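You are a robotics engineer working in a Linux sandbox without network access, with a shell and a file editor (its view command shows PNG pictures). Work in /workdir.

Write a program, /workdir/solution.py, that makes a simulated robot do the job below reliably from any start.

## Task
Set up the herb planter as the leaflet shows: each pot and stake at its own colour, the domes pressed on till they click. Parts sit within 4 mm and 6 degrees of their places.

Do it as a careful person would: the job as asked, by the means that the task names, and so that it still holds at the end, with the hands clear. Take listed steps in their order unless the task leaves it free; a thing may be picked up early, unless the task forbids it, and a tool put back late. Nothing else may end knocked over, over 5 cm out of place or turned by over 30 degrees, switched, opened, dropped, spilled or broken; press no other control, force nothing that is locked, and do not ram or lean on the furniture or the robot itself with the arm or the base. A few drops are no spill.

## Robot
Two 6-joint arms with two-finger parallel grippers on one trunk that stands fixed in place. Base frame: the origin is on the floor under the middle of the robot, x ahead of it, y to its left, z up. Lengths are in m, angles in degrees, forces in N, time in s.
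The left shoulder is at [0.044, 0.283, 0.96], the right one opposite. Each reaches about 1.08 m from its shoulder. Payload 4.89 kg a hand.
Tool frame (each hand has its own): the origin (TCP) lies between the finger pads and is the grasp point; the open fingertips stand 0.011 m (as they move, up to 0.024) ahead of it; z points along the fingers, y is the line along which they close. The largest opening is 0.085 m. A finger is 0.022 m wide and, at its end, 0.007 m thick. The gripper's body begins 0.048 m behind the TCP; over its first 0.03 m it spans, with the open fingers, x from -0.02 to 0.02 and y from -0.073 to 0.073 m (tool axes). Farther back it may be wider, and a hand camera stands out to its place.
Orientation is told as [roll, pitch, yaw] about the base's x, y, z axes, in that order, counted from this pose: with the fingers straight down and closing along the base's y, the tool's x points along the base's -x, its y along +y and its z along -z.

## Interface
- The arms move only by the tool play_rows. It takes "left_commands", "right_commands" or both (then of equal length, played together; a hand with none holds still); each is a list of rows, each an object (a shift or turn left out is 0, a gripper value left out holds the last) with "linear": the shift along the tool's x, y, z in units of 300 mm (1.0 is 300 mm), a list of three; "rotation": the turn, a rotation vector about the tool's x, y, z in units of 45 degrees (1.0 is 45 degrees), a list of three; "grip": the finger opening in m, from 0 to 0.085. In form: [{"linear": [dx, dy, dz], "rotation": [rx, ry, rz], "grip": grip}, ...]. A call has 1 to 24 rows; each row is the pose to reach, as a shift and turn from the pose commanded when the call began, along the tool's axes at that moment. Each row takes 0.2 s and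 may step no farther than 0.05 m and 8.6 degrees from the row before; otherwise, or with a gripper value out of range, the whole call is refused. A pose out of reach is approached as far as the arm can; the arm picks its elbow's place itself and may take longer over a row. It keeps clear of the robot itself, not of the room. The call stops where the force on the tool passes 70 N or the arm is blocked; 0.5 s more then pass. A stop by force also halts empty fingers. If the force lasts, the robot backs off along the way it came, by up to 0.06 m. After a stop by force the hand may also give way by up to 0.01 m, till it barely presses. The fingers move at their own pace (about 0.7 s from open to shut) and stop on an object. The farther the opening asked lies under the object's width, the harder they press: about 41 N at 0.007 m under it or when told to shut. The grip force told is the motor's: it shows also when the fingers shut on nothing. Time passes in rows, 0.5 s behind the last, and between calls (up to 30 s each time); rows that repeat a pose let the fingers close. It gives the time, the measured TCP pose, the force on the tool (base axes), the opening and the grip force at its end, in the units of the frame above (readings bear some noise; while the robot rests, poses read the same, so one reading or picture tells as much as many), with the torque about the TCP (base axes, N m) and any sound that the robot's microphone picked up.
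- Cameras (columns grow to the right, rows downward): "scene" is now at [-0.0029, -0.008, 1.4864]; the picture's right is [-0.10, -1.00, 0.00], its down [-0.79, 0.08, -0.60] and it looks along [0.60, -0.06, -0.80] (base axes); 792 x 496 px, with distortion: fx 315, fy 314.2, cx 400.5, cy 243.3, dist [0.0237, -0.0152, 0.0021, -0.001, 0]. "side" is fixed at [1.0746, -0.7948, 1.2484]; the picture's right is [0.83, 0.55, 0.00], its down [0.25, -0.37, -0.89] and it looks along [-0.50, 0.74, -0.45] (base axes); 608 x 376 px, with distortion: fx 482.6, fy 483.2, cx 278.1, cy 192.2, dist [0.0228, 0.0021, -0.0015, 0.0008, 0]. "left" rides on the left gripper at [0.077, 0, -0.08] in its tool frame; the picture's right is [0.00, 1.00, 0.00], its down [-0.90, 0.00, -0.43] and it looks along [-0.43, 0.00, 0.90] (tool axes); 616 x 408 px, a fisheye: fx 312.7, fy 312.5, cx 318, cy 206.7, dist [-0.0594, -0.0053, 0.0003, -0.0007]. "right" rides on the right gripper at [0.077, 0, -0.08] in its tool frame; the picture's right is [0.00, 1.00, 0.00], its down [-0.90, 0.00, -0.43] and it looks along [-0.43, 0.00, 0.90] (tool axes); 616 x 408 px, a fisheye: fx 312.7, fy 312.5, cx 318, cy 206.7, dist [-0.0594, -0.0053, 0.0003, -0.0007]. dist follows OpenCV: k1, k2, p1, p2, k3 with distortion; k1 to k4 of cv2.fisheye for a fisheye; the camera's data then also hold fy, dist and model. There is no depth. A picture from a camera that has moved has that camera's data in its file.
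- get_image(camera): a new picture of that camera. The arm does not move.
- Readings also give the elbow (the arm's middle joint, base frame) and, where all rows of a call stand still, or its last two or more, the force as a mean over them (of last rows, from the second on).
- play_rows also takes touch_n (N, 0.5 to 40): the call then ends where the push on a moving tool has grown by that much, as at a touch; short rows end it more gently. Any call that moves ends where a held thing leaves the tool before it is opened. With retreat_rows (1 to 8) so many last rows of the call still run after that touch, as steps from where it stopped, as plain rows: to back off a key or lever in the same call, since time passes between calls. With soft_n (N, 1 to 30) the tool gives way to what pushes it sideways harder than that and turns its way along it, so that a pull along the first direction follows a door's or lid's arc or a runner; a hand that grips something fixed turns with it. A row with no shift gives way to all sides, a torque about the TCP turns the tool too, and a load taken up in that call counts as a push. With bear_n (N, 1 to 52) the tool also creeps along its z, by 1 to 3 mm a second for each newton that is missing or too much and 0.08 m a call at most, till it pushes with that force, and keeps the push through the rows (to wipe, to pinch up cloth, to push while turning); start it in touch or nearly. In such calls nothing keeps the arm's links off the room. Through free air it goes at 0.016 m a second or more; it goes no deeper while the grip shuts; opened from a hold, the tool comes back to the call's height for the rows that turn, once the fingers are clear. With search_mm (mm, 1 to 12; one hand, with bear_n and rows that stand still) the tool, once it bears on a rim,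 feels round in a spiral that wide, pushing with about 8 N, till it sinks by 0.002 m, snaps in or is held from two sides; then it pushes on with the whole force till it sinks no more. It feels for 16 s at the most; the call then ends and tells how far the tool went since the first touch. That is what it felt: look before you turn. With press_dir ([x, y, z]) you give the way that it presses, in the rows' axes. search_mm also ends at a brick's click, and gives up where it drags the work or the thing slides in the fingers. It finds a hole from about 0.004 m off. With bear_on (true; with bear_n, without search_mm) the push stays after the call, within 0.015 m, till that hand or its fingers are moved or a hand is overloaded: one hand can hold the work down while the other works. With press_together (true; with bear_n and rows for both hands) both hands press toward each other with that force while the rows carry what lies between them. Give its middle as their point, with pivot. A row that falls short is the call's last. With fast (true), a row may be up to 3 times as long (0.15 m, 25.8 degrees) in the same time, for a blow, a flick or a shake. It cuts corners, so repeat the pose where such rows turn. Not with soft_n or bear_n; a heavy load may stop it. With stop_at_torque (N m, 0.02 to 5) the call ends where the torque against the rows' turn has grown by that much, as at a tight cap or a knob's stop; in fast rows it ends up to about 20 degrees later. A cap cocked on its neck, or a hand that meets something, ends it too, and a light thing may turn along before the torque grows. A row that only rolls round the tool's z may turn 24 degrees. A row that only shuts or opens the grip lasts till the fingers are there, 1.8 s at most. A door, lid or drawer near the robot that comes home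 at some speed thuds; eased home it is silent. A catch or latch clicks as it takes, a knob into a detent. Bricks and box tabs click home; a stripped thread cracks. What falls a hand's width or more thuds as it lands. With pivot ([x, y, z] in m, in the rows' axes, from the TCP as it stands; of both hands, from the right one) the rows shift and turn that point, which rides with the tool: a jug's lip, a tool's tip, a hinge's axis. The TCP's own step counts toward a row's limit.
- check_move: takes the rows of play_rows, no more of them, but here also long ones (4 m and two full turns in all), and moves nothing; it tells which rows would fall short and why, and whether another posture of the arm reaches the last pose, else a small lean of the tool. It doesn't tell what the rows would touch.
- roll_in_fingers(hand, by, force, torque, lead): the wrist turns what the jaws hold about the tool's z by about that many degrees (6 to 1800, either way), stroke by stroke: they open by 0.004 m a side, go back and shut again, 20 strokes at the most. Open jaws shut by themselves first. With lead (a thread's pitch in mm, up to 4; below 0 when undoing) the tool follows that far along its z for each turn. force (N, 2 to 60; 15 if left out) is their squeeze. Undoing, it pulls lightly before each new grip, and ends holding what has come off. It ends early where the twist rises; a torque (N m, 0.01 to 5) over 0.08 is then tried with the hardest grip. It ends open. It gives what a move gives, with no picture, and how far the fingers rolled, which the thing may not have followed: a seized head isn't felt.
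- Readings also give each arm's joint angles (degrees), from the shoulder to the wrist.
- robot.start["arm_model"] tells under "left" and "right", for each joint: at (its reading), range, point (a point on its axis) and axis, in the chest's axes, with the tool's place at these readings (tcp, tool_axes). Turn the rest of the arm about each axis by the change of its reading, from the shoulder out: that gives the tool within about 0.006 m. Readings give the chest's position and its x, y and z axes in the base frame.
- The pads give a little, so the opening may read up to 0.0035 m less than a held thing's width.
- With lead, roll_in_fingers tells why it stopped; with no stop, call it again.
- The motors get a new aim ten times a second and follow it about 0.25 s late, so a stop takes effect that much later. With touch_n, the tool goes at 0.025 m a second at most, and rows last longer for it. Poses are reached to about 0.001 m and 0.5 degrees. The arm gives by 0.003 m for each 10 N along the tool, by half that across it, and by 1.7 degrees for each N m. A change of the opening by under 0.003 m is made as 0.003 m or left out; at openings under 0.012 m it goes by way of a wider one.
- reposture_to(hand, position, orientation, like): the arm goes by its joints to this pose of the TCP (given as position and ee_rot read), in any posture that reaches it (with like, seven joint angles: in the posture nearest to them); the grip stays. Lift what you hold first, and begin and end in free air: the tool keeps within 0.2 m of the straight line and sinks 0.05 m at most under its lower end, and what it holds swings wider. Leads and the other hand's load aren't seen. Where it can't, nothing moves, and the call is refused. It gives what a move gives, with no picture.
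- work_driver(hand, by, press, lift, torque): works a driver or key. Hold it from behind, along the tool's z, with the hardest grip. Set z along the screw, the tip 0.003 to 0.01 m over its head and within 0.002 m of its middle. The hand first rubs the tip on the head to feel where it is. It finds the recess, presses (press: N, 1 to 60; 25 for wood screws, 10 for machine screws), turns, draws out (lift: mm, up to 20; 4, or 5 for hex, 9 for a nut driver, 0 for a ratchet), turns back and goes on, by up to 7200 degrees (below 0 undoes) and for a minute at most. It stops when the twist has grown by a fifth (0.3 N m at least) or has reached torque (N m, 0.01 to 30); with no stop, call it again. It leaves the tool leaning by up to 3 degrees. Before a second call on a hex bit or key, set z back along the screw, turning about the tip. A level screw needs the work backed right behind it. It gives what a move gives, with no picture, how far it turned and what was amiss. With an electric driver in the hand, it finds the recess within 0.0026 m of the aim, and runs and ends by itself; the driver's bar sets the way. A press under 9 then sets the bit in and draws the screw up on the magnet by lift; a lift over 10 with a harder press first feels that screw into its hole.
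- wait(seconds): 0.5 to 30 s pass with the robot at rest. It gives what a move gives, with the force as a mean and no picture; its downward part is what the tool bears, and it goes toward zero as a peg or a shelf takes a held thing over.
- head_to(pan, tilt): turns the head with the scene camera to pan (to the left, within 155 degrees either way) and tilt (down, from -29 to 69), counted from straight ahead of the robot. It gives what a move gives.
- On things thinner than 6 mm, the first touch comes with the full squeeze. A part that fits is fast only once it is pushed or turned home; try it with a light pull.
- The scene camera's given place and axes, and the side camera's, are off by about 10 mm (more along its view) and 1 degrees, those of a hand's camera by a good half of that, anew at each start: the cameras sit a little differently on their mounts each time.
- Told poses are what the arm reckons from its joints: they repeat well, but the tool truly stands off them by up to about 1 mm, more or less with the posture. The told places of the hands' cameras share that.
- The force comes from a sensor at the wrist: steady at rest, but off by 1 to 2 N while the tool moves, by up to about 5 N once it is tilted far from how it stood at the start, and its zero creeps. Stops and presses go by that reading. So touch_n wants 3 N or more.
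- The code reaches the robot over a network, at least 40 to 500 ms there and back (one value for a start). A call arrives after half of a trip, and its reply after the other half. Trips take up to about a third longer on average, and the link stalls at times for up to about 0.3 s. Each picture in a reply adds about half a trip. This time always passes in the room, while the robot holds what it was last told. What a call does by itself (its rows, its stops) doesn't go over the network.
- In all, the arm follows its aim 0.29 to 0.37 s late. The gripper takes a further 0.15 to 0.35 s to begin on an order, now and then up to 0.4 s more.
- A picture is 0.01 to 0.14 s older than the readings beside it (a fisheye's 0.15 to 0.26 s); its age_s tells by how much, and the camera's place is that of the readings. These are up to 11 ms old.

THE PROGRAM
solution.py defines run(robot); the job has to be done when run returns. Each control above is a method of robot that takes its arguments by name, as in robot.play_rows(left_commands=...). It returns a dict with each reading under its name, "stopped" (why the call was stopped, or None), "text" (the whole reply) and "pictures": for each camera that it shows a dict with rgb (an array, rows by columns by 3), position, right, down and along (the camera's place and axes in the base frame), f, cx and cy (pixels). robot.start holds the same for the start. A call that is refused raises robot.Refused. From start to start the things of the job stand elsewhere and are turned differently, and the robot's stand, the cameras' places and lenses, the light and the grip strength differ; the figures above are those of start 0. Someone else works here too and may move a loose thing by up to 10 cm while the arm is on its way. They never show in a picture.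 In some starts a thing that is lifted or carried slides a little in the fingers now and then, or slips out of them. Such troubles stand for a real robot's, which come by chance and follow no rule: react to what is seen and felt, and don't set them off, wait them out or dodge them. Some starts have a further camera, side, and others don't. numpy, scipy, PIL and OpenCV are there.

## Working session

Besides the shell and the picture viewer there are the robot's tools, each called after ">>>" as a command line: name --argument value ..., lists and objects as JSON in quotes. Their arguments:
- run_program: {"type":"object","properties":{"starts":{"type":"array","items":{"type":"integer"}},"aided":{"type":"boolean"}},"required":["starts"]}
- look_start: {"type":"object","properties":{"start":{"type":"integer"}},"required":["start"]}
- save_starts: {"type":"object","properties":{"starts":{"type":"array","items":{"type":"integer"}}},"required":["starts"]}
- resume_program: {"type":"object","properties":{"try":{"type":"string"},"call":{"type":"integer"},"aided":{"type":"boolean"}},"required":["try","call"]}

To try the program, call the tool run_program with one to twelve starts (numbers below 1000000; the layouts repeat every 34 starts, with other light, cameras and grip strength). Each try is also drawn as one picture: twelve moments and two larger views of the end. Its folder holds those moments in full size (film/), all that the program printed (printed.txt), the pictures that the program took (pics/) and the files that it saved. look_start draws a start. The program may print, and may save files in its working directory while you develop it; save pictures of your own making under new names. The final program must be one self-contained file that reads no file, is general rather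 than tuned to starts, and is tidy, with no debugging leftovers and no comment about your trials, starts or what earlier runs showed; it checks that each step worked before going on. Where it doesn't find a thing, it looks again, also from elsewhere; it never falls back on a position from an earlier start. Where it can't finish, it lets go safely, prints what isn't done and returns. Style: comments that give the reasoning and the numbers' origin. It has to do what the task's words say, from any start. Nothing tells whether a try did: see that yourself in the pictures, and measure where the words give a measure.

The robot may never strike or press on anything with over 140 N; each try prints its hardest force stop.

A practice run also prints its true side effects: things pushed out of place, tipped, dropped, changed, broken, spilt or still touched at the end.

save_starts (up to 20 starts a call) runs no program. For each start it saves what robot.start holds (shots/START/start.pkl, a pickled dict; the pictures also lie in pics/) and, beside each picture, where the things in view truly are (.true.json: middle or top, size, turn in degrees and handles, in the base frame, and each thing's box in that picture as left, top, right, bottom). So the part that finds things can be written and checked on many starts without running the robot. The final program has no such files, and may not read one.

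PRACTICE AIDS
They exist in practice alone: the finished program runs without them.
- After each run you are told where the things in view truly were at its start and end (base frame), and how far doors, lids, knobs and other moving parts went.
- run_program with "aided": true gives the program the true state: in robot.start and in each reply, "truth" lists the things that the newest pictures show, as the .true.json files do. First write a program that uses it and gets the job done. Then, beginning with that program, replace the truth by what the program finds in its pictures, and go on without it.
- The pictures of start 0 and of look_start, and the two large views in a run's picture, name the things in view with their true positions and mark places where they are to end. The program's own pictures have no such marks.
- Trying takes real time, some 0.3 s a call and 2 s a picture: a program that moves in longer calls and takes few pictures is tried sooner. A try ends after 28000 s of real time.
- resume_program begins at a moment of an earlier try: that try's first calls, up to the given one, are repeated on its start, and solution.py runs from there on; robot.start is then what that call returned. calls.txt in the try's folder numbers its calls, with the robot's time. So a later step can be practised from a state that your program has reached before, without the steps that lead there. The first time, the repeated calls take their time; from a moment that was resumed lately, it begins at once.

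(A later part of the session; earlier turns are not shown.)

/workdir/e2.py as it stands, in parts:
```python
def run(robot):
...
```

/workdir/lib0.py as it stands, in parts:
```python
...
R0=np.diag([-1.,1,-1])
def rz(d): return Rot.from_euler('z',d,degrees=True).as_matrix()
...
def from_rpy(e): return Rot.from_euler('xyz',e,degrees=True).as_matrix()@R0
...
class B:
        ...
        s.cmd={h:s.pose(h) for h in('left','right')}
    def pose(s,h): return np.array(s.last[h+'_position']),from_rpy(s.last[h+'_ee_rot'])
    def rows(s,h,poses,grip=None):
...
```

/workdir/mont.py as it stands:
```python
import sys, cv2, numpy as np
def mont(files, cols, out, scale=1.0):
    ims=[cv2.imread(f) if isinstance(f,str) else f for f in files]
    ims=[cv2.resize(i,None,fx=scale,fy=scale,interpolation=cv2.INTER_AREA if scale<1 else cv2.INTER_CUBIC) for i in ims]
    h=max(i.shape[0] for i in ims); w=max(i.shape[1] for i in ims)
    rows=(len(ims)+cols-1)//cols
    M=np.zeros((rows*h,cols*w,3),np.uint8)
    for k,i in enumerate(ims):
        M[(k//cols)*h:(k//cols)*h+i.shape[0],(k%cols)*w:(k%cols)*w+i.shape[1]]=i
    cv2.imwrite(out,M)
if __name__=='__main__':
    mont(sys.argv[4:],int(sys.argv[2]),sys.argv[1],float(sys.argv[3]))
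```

>>> run_program --starts '[2]'

```text
start 2: the program ran to its end; ended at 299 s after 206 calls; force stops 0; side effects: none; picture: runs/005_start2/film.png
truly, at the start (base frame, m): pot deck middle [0.575, -0.125, 0.773], turned -45.0 degrees; basil seedling pot middle [0.476, 0.09, 0.786], turned -45.0 degrees; basil stake middle [0.577, 0.245, 0.779], turned -45.0 degrees; dill seedling pot middle [0.354, 0.085, 0.786], turned -45.0 degrees; dill stake middle [0.509, 0.177, 0.779], turned -45.0 degrees; thyme seedling pot middle [0.412, 0.141, 0.786], turned -45.0 degrees; thyme stake middle [0.611, 0.278, 0.779], turned -45.0 degrees; cress seedling pot middle [0.401, 0.001, 0.786], turned 76.0 degrees; cress stake middle [0.543, 0.211, 0.779], turned -45.0 degrees; water gauge middle [0.861, -0.154, 0.795], turned -45.0 degrees; lamp mast middle [0.947, -0.17, 0.766], turned -45.0 degrees; grow lamp middle [0.779, 0.079, 0.768], turned -45.0 degrees; clear dome middle [0.819, -0.214, 0.774], turned 53.0 degrees; clear dome middle [0.774, -0.373, 0.774], turned 120.0 degrees; clear dome middle [0.848, -0.283, 0.774], turned -45.0 degrees; clear dome middle [0.75, -0.26, 0.774], turned 32.0 degrees
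truly, at the end (base frame, m): pot deck middle [0.575, -0.125, 0.773], turned -45.0 degrees; basil seedling pot middle [0.476, 0.09, 0.786], turned -45.0 degrees; basil stake middle [0.577, 0.245, 0.779], turned -45.0 degrees; dill seedling pot middle [0.354, 0.085, 0.786], turned -45.0 degrees; dill stake middle [0.509, 0.177, 0.779], turned -45.0 degrees; thyme seedling pot middle [0.412, 0.141, 0.786], turned -45.0 degrees; thyme stake middle [0.611, 0.278, 0.779], turned -45.0 degrees; cress seedling pot middle [0.401, 0.001, 0.786], turned 76.0 degrees; cress stake middle [0.543, 0.211, 0.779], turned -45.0 degrees; water gauge middle [0.861, -0.154, 0.795], turned -45.0 degrees; lamp mast middle [0.947, -0.17, 0.766], turned -45.0 degrees; grow lamp middle [0.779, 0.079, 0.768], turned -45.0 degrees; clear dome middle [0.819, -0.214, 0.774], turned 53.0 degrees; clear dome middle [0.774, -0.373, 0.774], turned 120.0 degrees; clear dome middle [0.848, -0.283, 0.774], turned -45.0 degrees; clear dome middle [0.75, -0.26, 0.774], turned 32.0 degrees
6, 164.6, 72.1, -43.7] []
st3 [0.5071, 0.2251, 0.8647] [0.0, -25.1, -44.8] [ -1.7   8.1 138.5 164.3  72.1 -43.9]
left t 271.6 at [0.5075 0.2248 0.9701] err mm [-0.2 -0.4  0.1] rot [-0.07 -0.07  0.2 ] F [-0.4, -0.7, -0.6] op 0.0851 0.1 J [-1.7, -6.2, 0.0, 131.1, 142.7, 72.1, -43.6] []
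left t 275.0 at [0.3594 0.0909 0.97  ] err mm [-0.1  0.1  0. ] rot [-0.07  0.21  0.1 ] F [0.4, 1.0, 0.1] op 0.0851 0.1 J [30.1, -3.7, 0.0, 119.7, 115.8, 89.9, 75.1] []
left t 276.6 at [0.3597 0.0903 0.8545] err mm [ 0.2 -0.5  0. ] rot [ 0.07  0.21 -0.  ] F [0.4, 0.0, 0.6] op 0.0851 0.0 J [30.2, 7.5, 0.0, 129.0, 136.3, 90.0, 75.2] []
pot1 [0.3598, 0.0904, 0.8545] [0.1, 0.1, 45.0] [ 30.2   7.5 129.1 136.6  90.   75.2]
left t 279.9 at [0.3598 0.0905 0.9705] err mm [ 0.3 -0.3  0.5] rot [-0.07  0.07 -0.  ] F [-0.7, 0.3, -0.4] op 0.0851 0.0 J [30.2, -3.7, 0.0, 119.7, 115.9, 89.9, 75.2] []
left t 281.9 at [0.3228 0.053  0.9698] err mm [ 0.4 -0.7 -0.2] rot [-0.12  0.02 -0.06] F [0.9, -0.4, 0.2] op 0.0851 0.0 J [56.7, 7.1, 0.0, 115.3, 112.9, 129.0, 105.0] []
left t 283.4 at [0.3225 0.0534 0.8493] err mm [ 0.1 -0.3  0.5] rot [-0. -0.  0.] F [1.7, 0.2, 0.8] op 0.0851 0.0 J [56.7, 19.5, 0.0, 122.5, 132.4, 129.0, 105.1] []
pot2 [0.3224, 0.0536, 0.8492] [0.0, -39.9, 45.0] [ 56.7  19.6 122.5 132.4 129.  105.2]
left t 286.8 at [0.322  0.0534 0.9706] err mm [-0.4 -0.3  0.6] rot [-0.2   0.09 -0.06] F [1.4, 0.1, -0.4] op 0.0851 0.1 J [56.7, 6.9, 0.0, 115.4, 112.9, 128.8, 104.9] []
left t 288.3 at [ 0.3701 -0.0307  0.9703] err mm [ 0.3 -0.3  0.3] rot [-0.02  0.12 -0.04] F [1.1, -0.1, 0.1] op 0.0851 0.1 J [57.3, 18.9, 0.0, 99.8, 108.6, 128.8, 105.9] []
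left t 289.9 at [ 0.3698 -0.0312  0.8488] err mm [ 0.  -0.8 -0. ] rot [-0. -0.  0.] F [0.8, -0.8, 0.2] op 0.0851 0.0 J [57.4, 29.1, 0.0, 106.3, 125.3, 128.9, 106.0] []
pot3 [0.3697, -0.0309, 0.8488] [0.0, -39.9, 44.9] [ 57.4  29.1 106.4 125.3 128.9 106. ]
left t 293.2 at [ 0.3696 -0.0309  0.9701] err mm [-0.2 -0.5  0.1] rot [-0.2   0.09 -0.16] F [0.9, 0.1, -0.9] op 0.0851 0.1 J [57.3, 18.8, 0.0, 100.0, 108.8, 128.7, 105.7] []
left t 295.2 at [ 0.5039 -0.1968  0.9705] err mm [0.7 0.  0.5] rot [-0.09  0.2  -0.04] F [0.5, 0.2, -0.7] op 0.0851 0.0 J [55.6, 46.2, 0.0, 56.0, 93.3, 129.0, 103.8] []
left t 296.8 at [ 0.5038 -0.1973  0.8412] err mm [ 0.6 -0.5 -0.1] rot [-0.07  0.07 -0.  ] F [0.7, 0.2, -0.2] op 0.0851 0.0 J [55.7, 52.8, 0.0, 63.6, 107.7, 129.1, 103.8] []
deck3 [0.5039, -0.1971, 0.8411] [0.0, -39.9, 44.9] [ 55.7  52.8  63.6 107.6 129.2 103.9]
```

```bash
cd /workdir; grep skip runs/005_start2/printed.txt; cd runs/005_start2; ls *.png | tr '\n' ' '; python3 ../../mont.py ../../v/a.png 2 1.3 gauge1.png gauge2.png mast1.png dome1.png dome2.png dome3.png;  python3 ../../mont.py ../../v/b.png 2 1.3 sock0.png lamp1.png st2.png st3.png pot2.png deck3.png
```

```text
skip calL4
calL0.png calL1.png calL10.png calL2.png calL3.png calL5.png calL6.png calL7.png calL8.png calL9.png calR0.png calR1.png calR10.png calR2.png calR3.png calR4.png calR5.png calR6.png calR7.png calR8.png calR9.png deck3.png dome1.png dome2.png dome3.png dome4.png film.png gauge0.png gauge1.png gauge2.png lamp1.png mast1.png mast2.png pot1.png pot2.png pot3.png sock0.png sock1.png sock2.png st1.png st2.png st3.png 
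```

View /workdir/v/a.png

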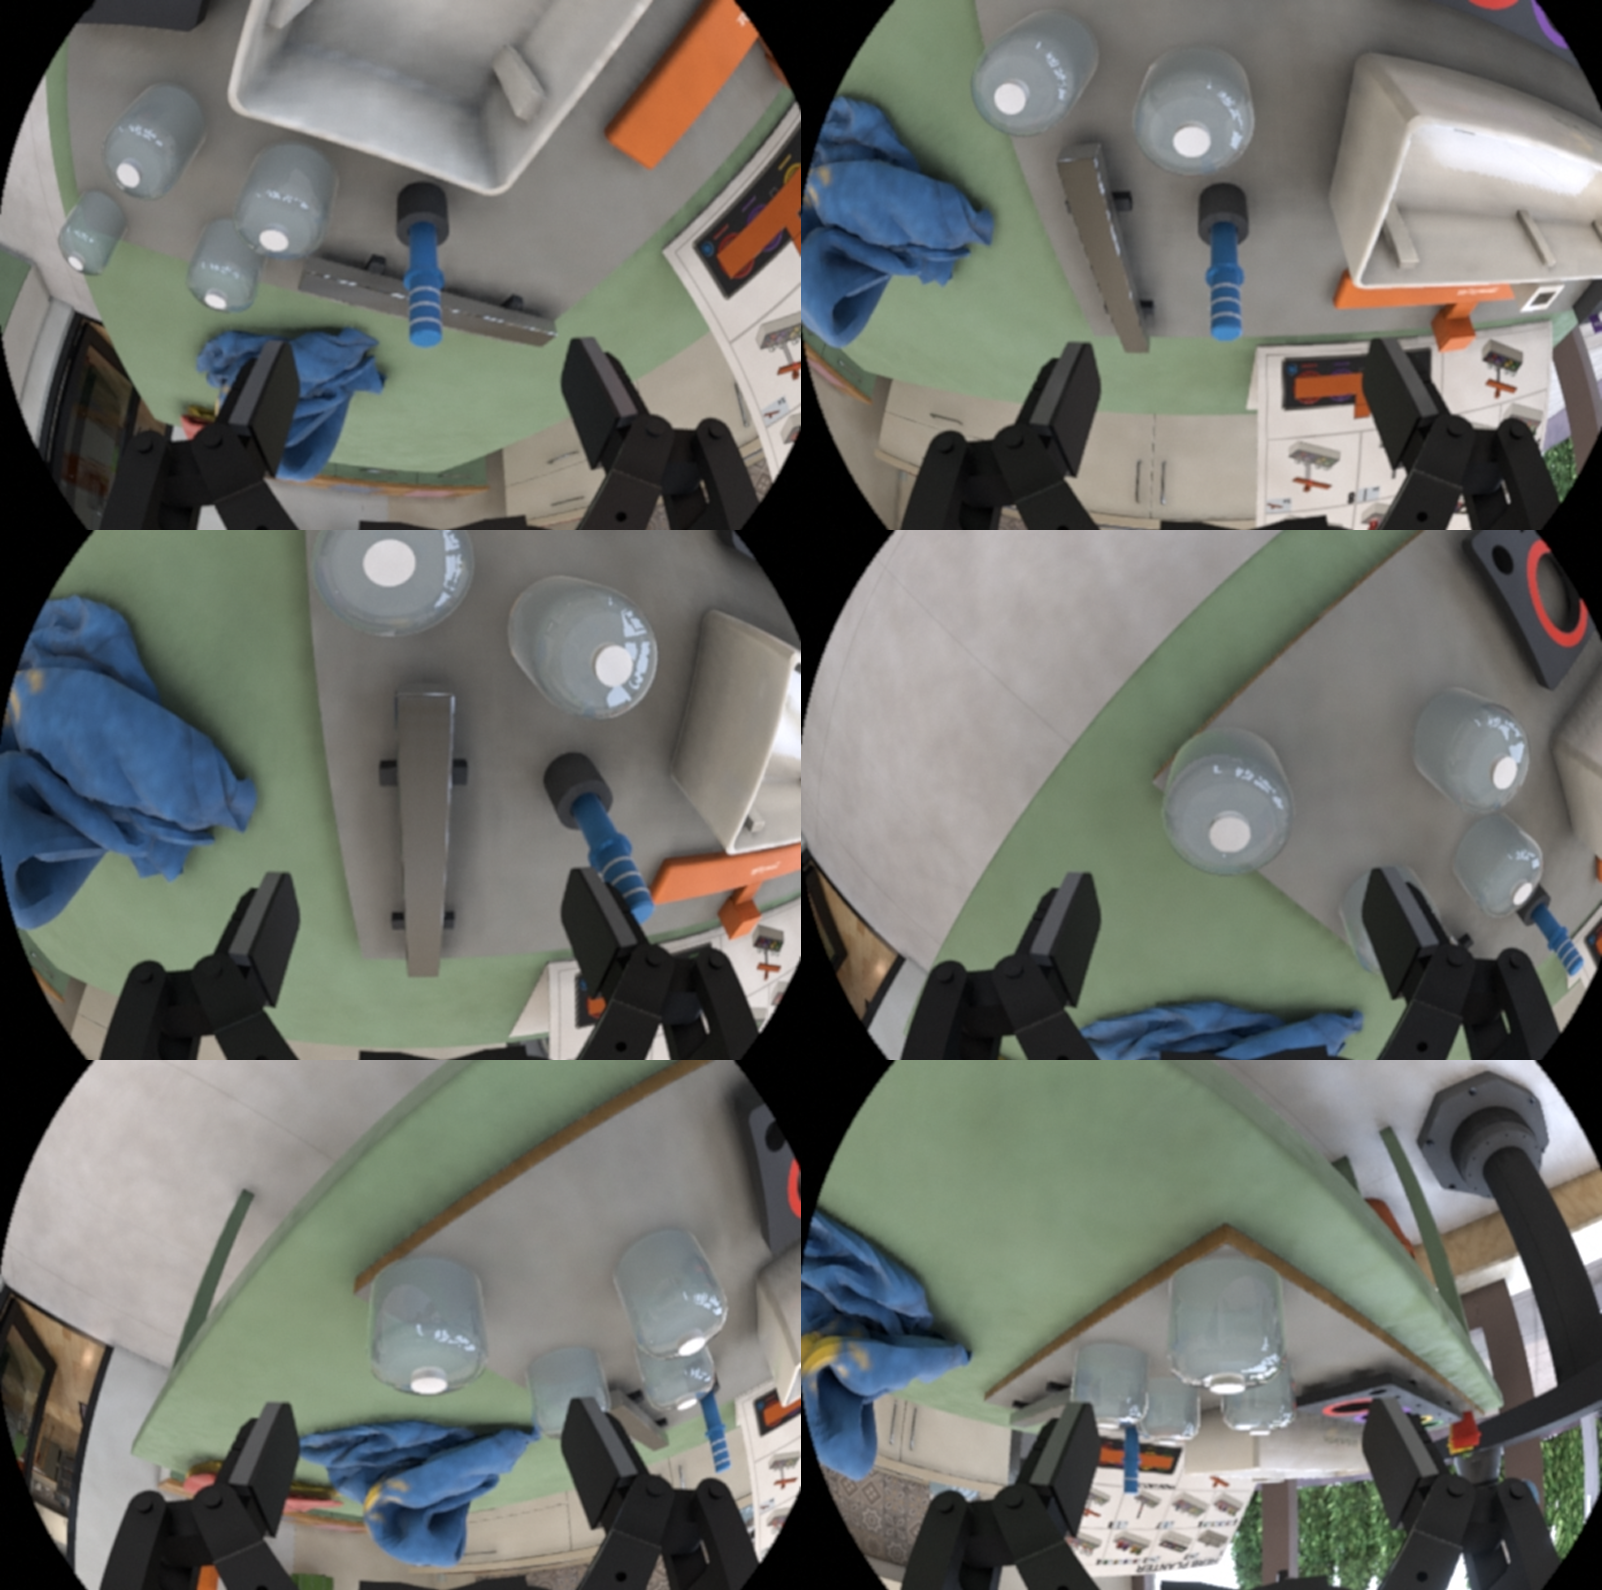

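View /workdir/v/b.png

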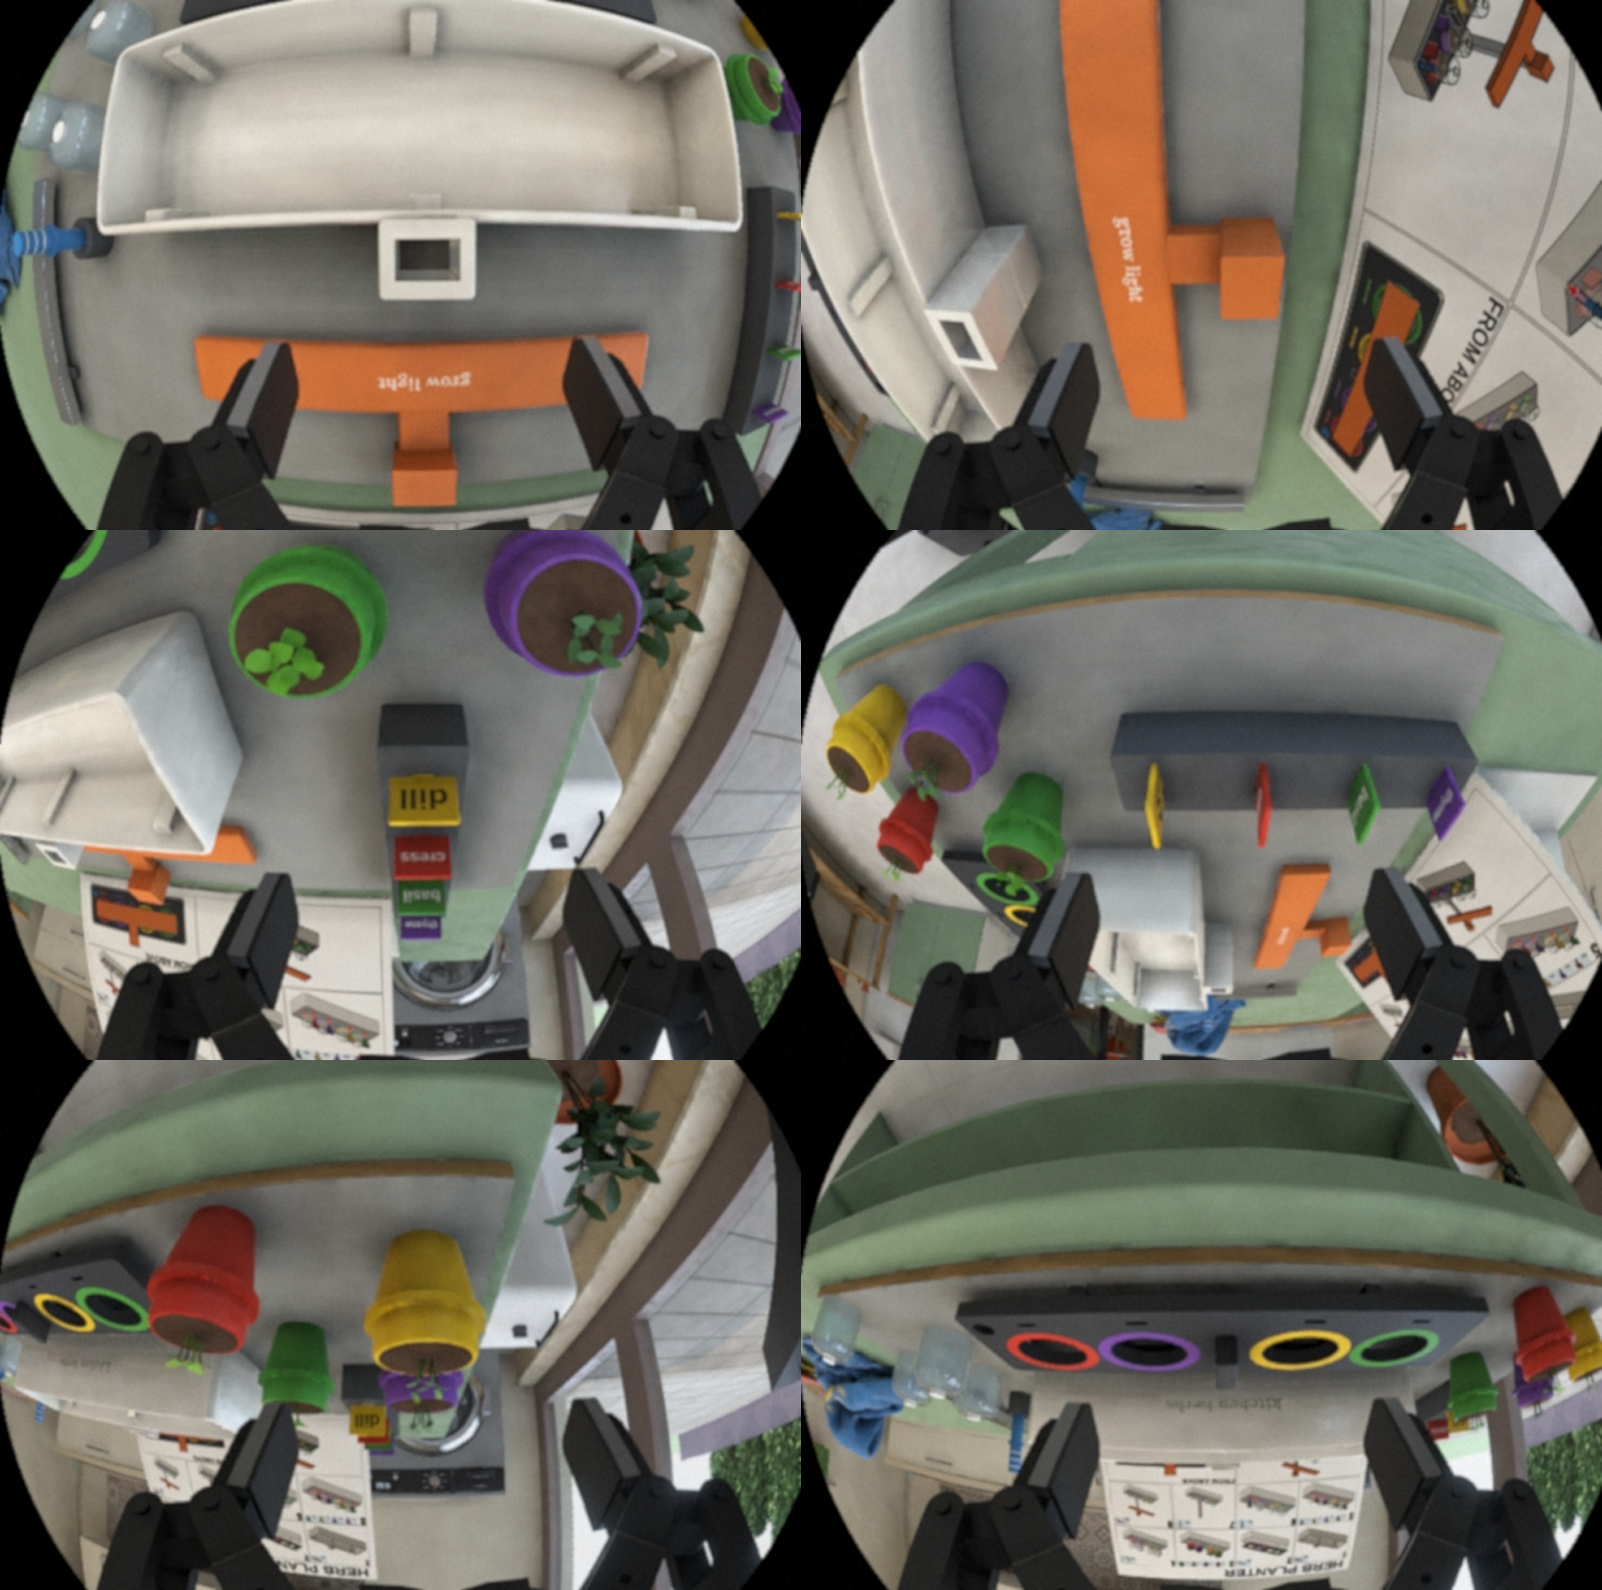

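```bash
cd /workdir; cat > dv.py <<'EOF'
import numpy as np, cv2, pickle, glob
from scipy.spatial.transform import Rotation as Rot
from scipy.optimize import least_squares
from scipy import ndimage as ndi
from lib0 import *
from mont import mont
class View:
    def __init__(s,pic,mount=None):
        s.pic=pic; s.img=pic['rgb'].astype(np.float32)
        s.p0=np.array(pic['position'],float); s.R0=Rot.from_matrix(np.c_[pic['right'],pic['down'],pic['along']]).as_matrix()
        s.f=np.array([pic['f'],pic['fy']]); s.c=np.array([pic['cx'],pic['cy']]); s.k=np.array(pic['dist']); s.fish=pic['model']=='fisheye'
        s.set(np.zeros(6) if mount is None else mount)
    def set(s,m):
        s.p=s.p0+s.R0@m[:3]; s.R=s.R0@Rot.from_rotvec(m[3:6]).as_matrix()
    def project(s,P):
        q=(np.asarray(P)-s.p)@s.R; r=np.hypot(q[...,0],q[...,1])+1e-12
        if s.fish:
            t=np.arctan2(r,q[...,2]); t2=t*t; k=s.k
            return q[...,:2]*(t*(1+t2*(k[0]+t2*(k[1]+t2*(k[2]+t2*k[3]))))/r)[...,None]*s.f+s.c
        x=q[...,0]/q[...,2]; y=q[...,1]/q[...,2]; r2=x*x+y*y; k=s.k
        g=1+r2*(k[0]+r2*(k[1]+r2*k[4]))
        return np.stack([x*g+2*k[2]*x*y+k[3]*(r2+2*x*x),y*g+k[2]*(r2+2*y*y)+2*k[3]*x*y],-1)*s.f+s.c
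    def ray(s,px):
        d=(np.asarray(px,float)-s.c)/s.f; td=np.linalg.norm(d,axis=-1)+1e-12; t=td.copy(); k=s.k
        for i in range(8):
            t2=t*t; t=td/(1+t2*(k[0]+t2*(k[1]+t2*(k[2]+t2*k[3]))))
        return np.concatenate([d*(np.sin(t)/td)[...,None],np.cos(t)[...,None]],-1)@s.R.T
    def onplane(s,px,z):
        d=s.ray(px); return s.p+d*((z-s.p[2])/d[...,2])[...,None]
    def sample(s,px,img=None):
        img=s.img if img is None else img
        sh=px.shape[:-1]; q=px.reshape(-1,2)
        if img.ndim==2: return ndi.map_coordinates(img,[q[:,1],q[:,0]],order=1).reshape(sh)
        return np.stack([ndi.map_coordinates(img[...,c],[q[:,1],q[:,0]],order=1) for c in range(3)],-1).reshape(sh+(3,))
    def plane(s,o,a,b,na,nb,res):
        i,j=np.meshgrid(np.arange(-na,na+1),np.arange(-nb,nb+1))
        px=s.project(o+(i[...,None]*a+j[...,None]*b)*res).astype(np.float32)
        return cv2.remap(s.pic['rgb'],px[...,0],px[...,1],cv2.INTER_CUBIC)
def load(f):
    d=pickle.load(open(f,'rb')); v=View(d['pic']); v.r=d['r']; v.name=f.split('/')[-1][:-4]; return v
def edges(v,P,N,img,reach,sign=-1):
    a=v.project(P); n=v.project(P+N*1e-4)-a; n/=np.linalg.norm(n,axis=1)[:,None]
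    t=np.arange(-reach-2,reach+2.01,0.25)
    pr=v.sample(a[:,None]+t[None,:,None]*n[:,None],img)
    g=sign*ndi.gaussian_filter1d(pr,3.0,axis=1,order=1,mode='nearest')[:,8:-8]*4; t=t[8:-8]
    k=np.clip(g.argmax(1),1,len(t)-2); i=np.arange(len(a)); g0,g1,g2=g[i,k-1],g[i,k],g[i,k+1]
    off=t[k]+0.25*np.clip(0.5*(g0-g2)/np.minimum(g0-2*g1+g2,-1e-6),-1,1)
    ok=(g1>=g0)&(g1>=g2)&(a[:,0]>4)&(a[:,0]<611)&(a[:,1]>4)&(a[:,1]<403)&(np.hypot(*(a-v.c).T)<305)
    return a+off[:,None]*n,n,np.where(ok,g1,0)
EOF
cat > t1.py <<'EOF'
from dv import *
for h,pat in(('right','calR*'),('left','calL*')):
    A=[]
    for f in sorted(glob.glob(f'runs/005_start2/{pat}.pkl')):
        v=load(f); p=np.array(v.r[h+'_position']); R=from_rpy(v.r[h+'_ee_rot'])
        A.append(np.r_[R.T@(v.p0-p)*1e3,Rot.from_matrix(R.T@v.R0@rz(-90)).as_rotvec(degrees=True)])
    print(h,np.round(np.mean(A,0),2),np.round(np.std(A,0),2))
for s in range(5):
    st=pickle.load(open(f'shots/{s}/start.pkl','rb'))
    for h in('right','left'):
        v=View(st['pictures'][h]); p=np.array(st[h+'_position']); R=from_rpy(st[h+'_ee_rot'])
        print(s,h,np.round(np.r_[R.T@(v.p0-p)*1e3,Rot.from_matrix(R.T@v.R0@rz(-90)).as_rotvec(degrees=True)],2))
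O=np.array([0.575,-0.125,0]); W=rz(-45)
ims=[]
for n in('calR1','calR3','calR5','calL0'):
    v=load(f'runs/005_start2/{n}.pkl')
    ims.append(v.plane(O+[0,0,0.769],W[:,0],-W[:,1],380,130,0.0005)[...,::-1])
mont(ims,2,'v/a.png')
EOF
python3 t1.py
```

```text
Traceback (most recent call last):
  File "/workdir/t1.py", line 5, in <module>
    v=load(f); p=np.array(v.r[h+'_position']); R=from_rpy(v.r[h+'_ee_rot'])
                          ~~~^^^^^^^^^^^^^^^
KeyError: 'right_position'
```

View /workdir/v/a.png

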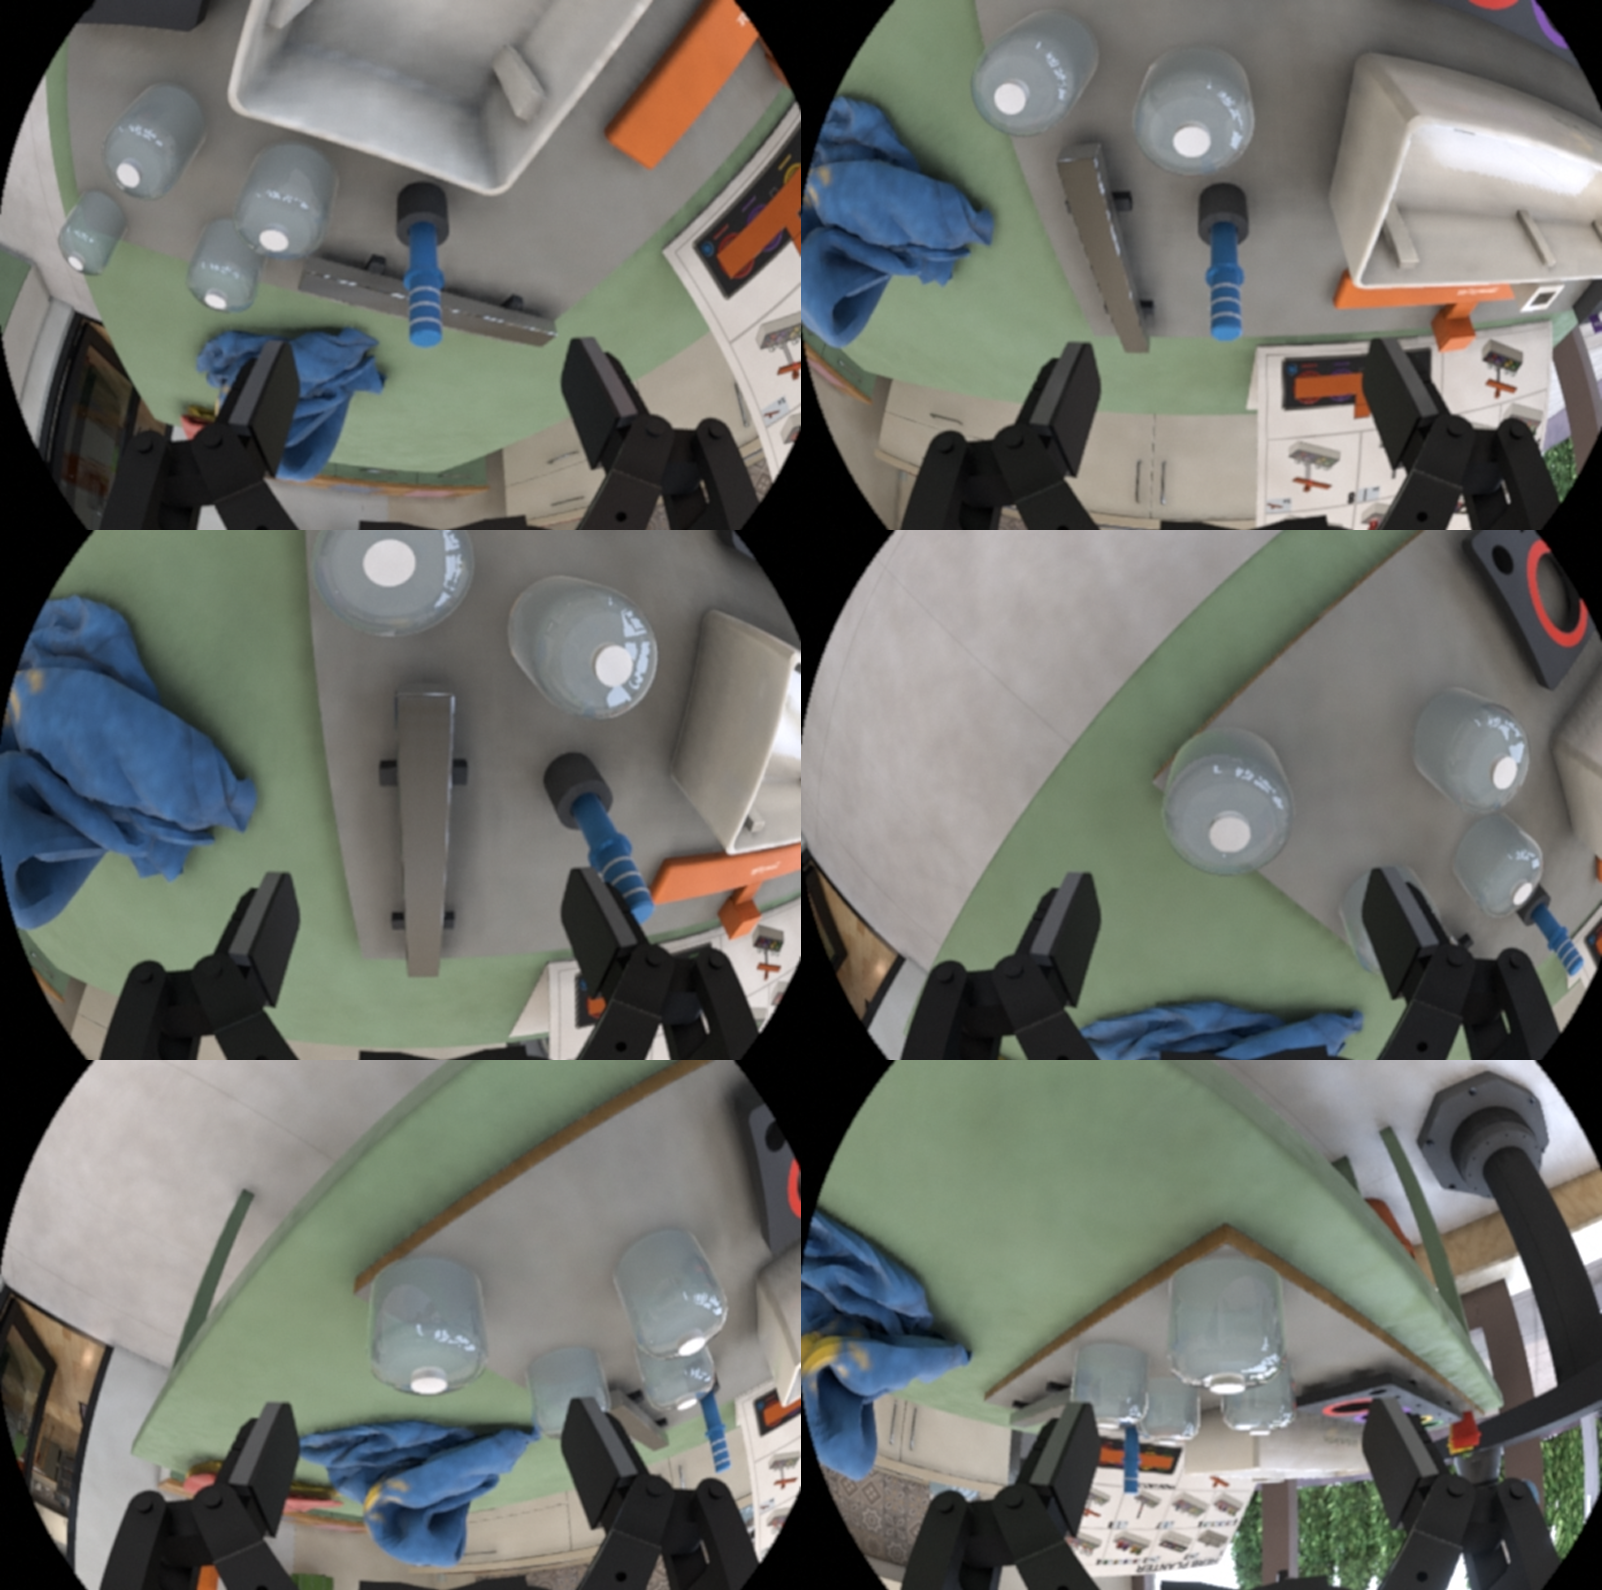

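```bash
cd /workdir; cat > t1.py <<'EOF'
from dv import *
import re
print(load('runs/005_start2/calR1.pkl').r)
L={l.split()[0]:[float(x) for x in re.findall(r'-?\d+\.\d*',l)[:6]] for l in open('runs/005_start2/printed.txt') if l.startswith('cal')}
for h,pat in(('right','calR*'),('left','calL*')):
    A=[]
    for f in sorted(glob.glob(f'runs/005_start2/{pat}.pkl')):
        v=load(f); p=np.array(L[v.name][:3]); R=from_rpy(L[v.name][3:])
        A.append(np.r_[R.T@(v.p0-p)*1e3,Rot.from_matrix(R.T@v.R0@rz(-90)).as_rotvec(degrees=True)])
    print(h,np.round(np.mean(A,0),2),np.round(np.std(A,0),2))
for s in range(5):
    st=pickle.load(open(f'shots/{s}/start.pkl','rb'))
    for h in('right','left'):
        v=View(st['pictures'][h]); p=np.array(st[h+'_position']); R=from_rpy(st[h+'_ee_rot'])
        print(s,h,np.round(np.r_[R.T@(v.p0-p)*1e3,Rot.from_matrix(R.T@v.R0@rz(-90)).as_rotvec(degrees=True)],2))
O=np.array([0.575,-0.125,0]); W=rz(-45)
ims=[]
for n in('calR1','calR3','calR5','calL0'):
    v=load(f'runs/005_start2/{n}.pkl')
    ims.append(v.plane(O+[0,0,0.769],W[:,0],-W[:,1],380,130,0.0005)[...,::-1])
mont(ims,2,'v/c.png')
EOF
python3 t1.py
```

```text
{'stopped': None, 'text': 'taken', 'taken': ''}
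right [ 7.693e+01 -5.000e-02 -7.956e+01  1.000e-02 -2.550e+01  2.000e-02] [0.14 0.12 0.12 0.03 0.03 0.04]
left [ 7.668e+01  3.600e-01 -7.910e+01  1.000e-02 -2.548e+01  2.000e-02] [0.36 0.26 0.18 0.02 0.03 0.03]
0 right [ 7.700e+01 -2.000e-01 -7.950e+01 -6.000e-02 -2.548e+01  3.000e-02]
0 left [ 7.620e+01  2.000e-01 -7.880e+01 -3.000e-02 -2.544e+01 -2.000e-02]
1 right [ 7.690e+01 -1.000e-01 -7.960e+01 -2.000e-02 -2.554e+01  1.100e-01]
1 left [ 7.690e+01  3.000e-01 -7.910e+01 -1.000e-02 -2.555e+01  6.000e-02]
2 right [ 7.716e+01  7.000e-02 -7.973e+01 -0.000e+00 -2.546e+01  3.000e-02]
2 left [ 7.706e+01  4.300e-01 -7.893e+01 -2.000e-02 -2.545e+01 -0.000e+00]
3 right [ 7.696e+01 -1.000e-01 -7.983e+01 -2.000e-02 -2.545e+01  7.000e-02]
3 left [ 7.680e+01  0.000e+00 -7.940e+01 -3.000e-02 -2.555e+01  5.000e-02]
4 right [ 7.690e+01 -1.000e-01 -7.960e+01  2.000e-02 -2.545e+01 -8.000e-02]
4 left [ 7.640e+01 -3.600e-01 -7.900e+01  6.000e-02 -2.544e+01 -6.000e-02]
```

View /workdir/v/c.png

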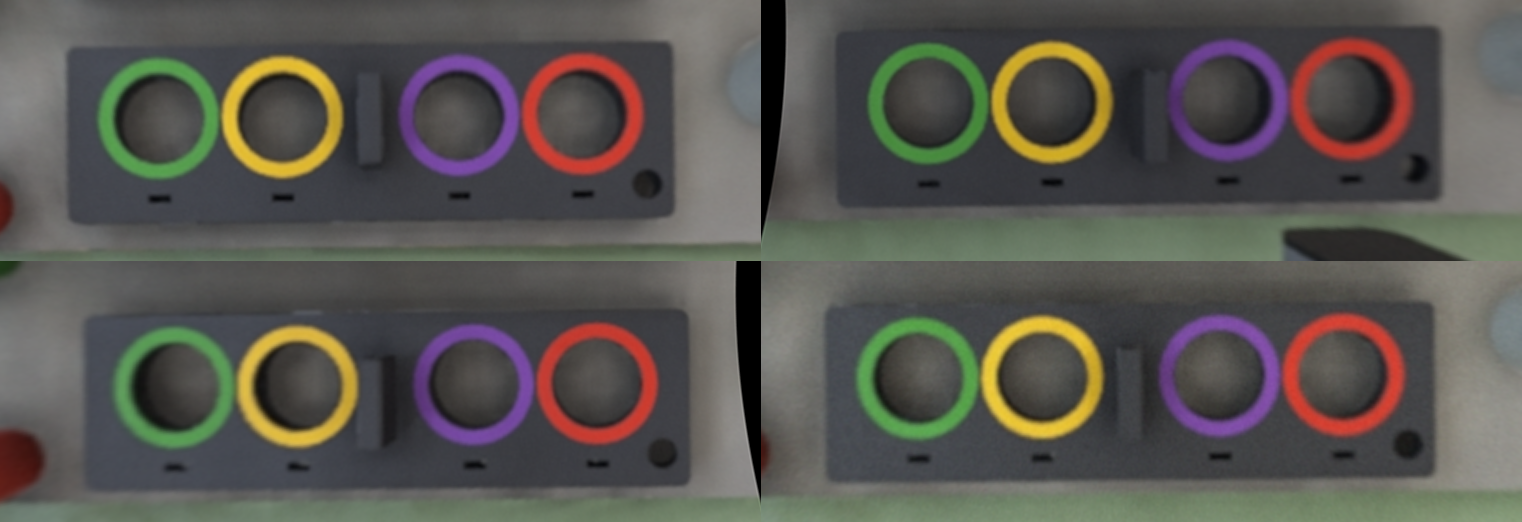

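```bash
cd /workdir; cat > t2.py <<'EOF'
from dv import *
from scipy.signal import fftconvolve
O=np.array([0.575,-0.125,0]); W=rz(-45)
V=[load(f) for f in sorted(glob.glob('runs/005_start2/cal*.pkl'))]
for v in V:
    v.h=0 if v.name[3]=='R' else 1
    v.chroma=v.img.max(2)-v.img.min(2)
th=np.linspace(0,2*np.pi,48,endpoint=False); C=np.c_[np.cos(th),np.sin(th),0*th]
def model(x):
    d=x[12:16]; g=x[16:]
    Rr=rz(np.degrees(d[3])); P=[];N=[];S=[]
    for u in(-g[0],-g[1],g[1],g[0]):
        for r,s in((g[2],1),(g[3],-1)):
            P.append(np.array([u,0,0])+r*C); N.append(-C*s); 
    return np.concatenate(P)@Rr.T+d[:3],np.concatenate(N)@Rr.T
x=np.r_[np.zeros(12),O[0]+.004,O[1]+.004,0.769,np.radians(-45),.107,.045,.023,.030]
# coarse: shift per view
obs=[]
for v in V:
    P,N=model(x); best=None
    for du in np.arange(-14,15,1.5):
        for dv in np.arange(-14,15,1.5):
            Q=P-N*0.0035+[du/1e3,dv/1e3,0]; s=v.sample(v.project(Q),v.chroma).mean()
            if best is None or s>best[0]: best=(s,du,dv)
    m,n,g=edges(v,P+[best[1]/1e3,best[2]/1e3,0],N,v.chroma,3); obs.append((m,n,g>10))
def res(x,split=False):
    P,N=model(x); out=[]
    for v,(m,n,ok) in zip(V,obs):
        v.set(x[6*v.h:6*v.h+6]); out.append(((v.project(P)-m)*n).sum(1)[ok])
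    return out if split else np.concatenate(out)
for it in range(3):
    r=least_squares(res,x,loss='cauchy',f_scale=0.5,x_scale=1e-3); x=r.x
    rr=res(x,True); P,N=model(x)
    obs=[(lambda m,n,g:(m,n,g>10))(*edges(v,P,N,v.chroma,2.5)) for v in V]
print(np.round(x[:3]*1e3,2),np.round(np.degrees(x[3:6]),2),np.round(x[6:9]*1e3,2),np.round(np.degrees(x[9:12]),2))
print(np.round(x[12:15],4),np.degrees(x[15]),np.round(x[16:]*1e3,2))
for v,(m,n,ok),r in zip(V,obs,res(x,True)):
    f=lambda d:((v.project(P+d)-m)*n).sum(1)[ok]
    s=least_squares(f,np.zeros(3),loss='cauchy',f_scale=.3,x_scale=1e-3)
    print(v.name,ok.sum(),'mad',np.round(np.median(abs(r)),2),'shift',np.round(s.x*1e3,2),'mad',np.round(np.median(abs(s.fun)),2))
np.save('cal2.npy',x)
EOF
python3 t2.py
```

```text
[-4.47  0.68 -4.47] [-0.17 -0.32  0.58] [-5.25  1.4  -3.46] [ 0.05 -0.16  0.54]
[ 0.5809 -0.1197  0.7687] -45.05660597081197 [107.85  44.9   23.15  30.57]
calL0 383 mad 0.17 shift [-0.04  0.17 -0.38] mad 0.11
calL1 383 mad 0.12 shift [-0.01 -0.09  0.  ] mad 0.11
calL10 381 mad 0.21 shift [-0.05  0.1   0.31] mad 0.13
calL2 383 mad 0.23 shift [-0.11 -0.36  0.13] mad 0.14
calL3 384 mad 0.14 shift [ 0.04 -0.08 -0.06] mad 0.14
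calL5 381 mad 0.23 shift [-0.29  0.14 -0.  ] mad 0.14
calL6 383 mad 0.15 shift [ 0.06 -0.11  0.11] mad 0.14
calL7 384 mad 0.17 shift [ 0.17 -0.1  -0.04] mad 0.13
calL8 381 mad 0.2 shift [ 0.21 -0.14 -0.19] mad 0.1
calL9 384 mad 0.21 shift [-0.02  0.   -0.38] mad 0.15
calR0 383 mad 0.12 shift [-0.06  0.11 -0.22] mad 0.08
calR1 384 mad 0.13 shift [ 0.08 -0.1   0.12] mad 0.09
calR10 381 mad 0.21 shift [-0.09 -0.17  0.58] mad 0.12
calR2 384 mad 0.12 shift [ 0.01 -0.02  0.25] mad 0.1
calR3 383 mad 0.13 shift [ 0.03 -0.07 -0.12] mad 0.14
calR4 384 mad 0.09 shift [-0.01  0.04  0.04] mad 0.09
calR5 381 mad 0.1 shift [ 0.06  0.08 -0.06] mad 0.09
calR6 383 mad 0.12 shift [ 0.13 -0.02  0.07] mad 0.09
calR7 384 mad 0.12 shift [-0.04 -0.06 -0.08] mad 0.1
calR8 381 mad 0.09 shift [-0.02 -0.01  0.03] mad 0.09
calR9 384 mad 0.21 shift [-0.07  0.1  -0.2 ] mad 0.15
```

```bash
cd /workdir; cat > m0.py <<'EOF'
from dv import *
x=np.load('cal2.npy'); O=np.array([0.575,-0.125,0]); W=rz(-45)
def L(n,run='005_start2'):
    v=load(f'runs/{run}/{n}.pkl')
    right=n[:4] in('calR','gaug','mast','dome') or (run[:3]=='004' and n in('deck1','tank1'))
    v.set(x[:6] if right else x[6:12]); return v
def w(u,v,z): return O+W@np.array([u,v,z])/1e3
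def grid(im,c0,c1,res,step=10):
    im=im[...,::-1].copy(); h,wd=im.shape[:2]; o=im.copy()
    for a in range(-1000,1200,step):
        i=int(round(wd//2+(a-c0)/res)); j=int(round(h//2-(a-c1)/res))
        if 0<=i<wd: cv2.line(o,(i,0),(i,h),(0,255,255),1); cv2.putText(im,str(a),(i+2,12),0,.38,(0,0,255)); cv2.putText(o,str(a),(i+2,12),0,.38,(0,0,255))
        if 0<=j<h: cv2.line(o,(0,j),(wd,j),(0,255,255),1); cv2.putText(im,str(a),(2,j-2),0,.38,(0,0,255)); cv2.putText(o,str(a),(2,j-2),0,.38,(0,0,255))
    return cv2.addWeighted(im,.8,o,.2,0)
def top(v,u,vv,z,hu,hv,res,step=10,gain=1):
    im=v.plane(w(u,vv,z),W[:,0],-W[:,1],int(hu/res),int(hv/res),res/1e3)
    return grid(np.clip(im*float(gain),0,255).astype(np.uint8),u,vv,res,step)
def side(v,u,vv,z,hu,hv,res,step=10,a=None,gain=1):
    c=w(u,vv,z)
    if a is None:
        d=c-v.p; a=np.cross(d,[0,0,1]); a/=np.linalg.norm(a)
    im=v.plane(c,a,np.array([0,0,-1.]),int(hu/res),int(hv/res),res/1e3)
    return grid(np.clip(im*float(gain),0,255).astype(np.uint8),0,z,res,step)
def sweep(views,u,vv,hu,hv,zs):
    out=[]
    for z in zs:
        ims=[cv2.GaussianBlur(v.plane(w(u,vv,z),W[:,0],-W[:,1],int(hu*2),int(hv*2),.0005).astype(np.float32).mean(2),(0,0),1) for v in views]
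        g=[np.dstack(np.gradient(i)) for i in ims]; g=[a/np.linalg.norm(a) for a in g]
        out.append(np.linalg.norm(np.mean(g,0)))
    return np.round(zs[int(np.argmax(out))],1),round(max(out),2)
EOF
cat > t3.py <<'EOF'
from m0 import *
print('socket',sweep([L(n) for n in('sock0','sock1','sock2','lamp1')],0,200,14,10,np.arange(790,840,.5)))
print('rim',sweep([L(n) for n in('calR0','calR1','calR3','calR5','calL5','calL0')],-155,85,12,12,np.arange(790,840,.5)))
print('rim',sweep([L(n) for n in('calR0','calR1','calR3','calR5','calL5','calL0')],155,85,12,12,np.arange(790,840,.5)))
print('rib',sweep([L(n) for n in('calR0','calR1','calR2','calR7','calR8','calL0')],0,170,6,4,np.arange(790,840,.5)))
print('lampblock',sweep([L(n) for n in('sock0','sock1','sock2','lamp1')],0,322,20,14,np.arange(770,800,.5)))
print('lampbar',sweep([L(n) for n in('sock0','sock1','sock2','lamp1')],0,262,30,10,np.arange(750,780,.5)))
print('fin',sweep([L(n) for n in('calR0','calR1','calR3','calR5','calL5','calL9','calL10')],0,8,8,26,np.arange(775,800,.5)))
mont([top(L('calR0'),0,130,820,180,90,.25,10),top(L('calR9'),-80,0,769,90,50,.15,5,2)],1,'v/a.png')
EOF
python3 t3.py
```

```text
socket (np.float64(820.0), np.float32(0.94))
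rim (np.float64(816.0), np.float32(0.94))
rim (np.float64(816.5), np.float32(0.94))
rib (np.float64(796.5), np.float32(0.91))
lampblock (np.float64(785.0), np.float32(0.79))
lampbar (np.float64(763.0), np.float32(0.84))
fin (np.float64(783.0), np.float32(0.6))
```

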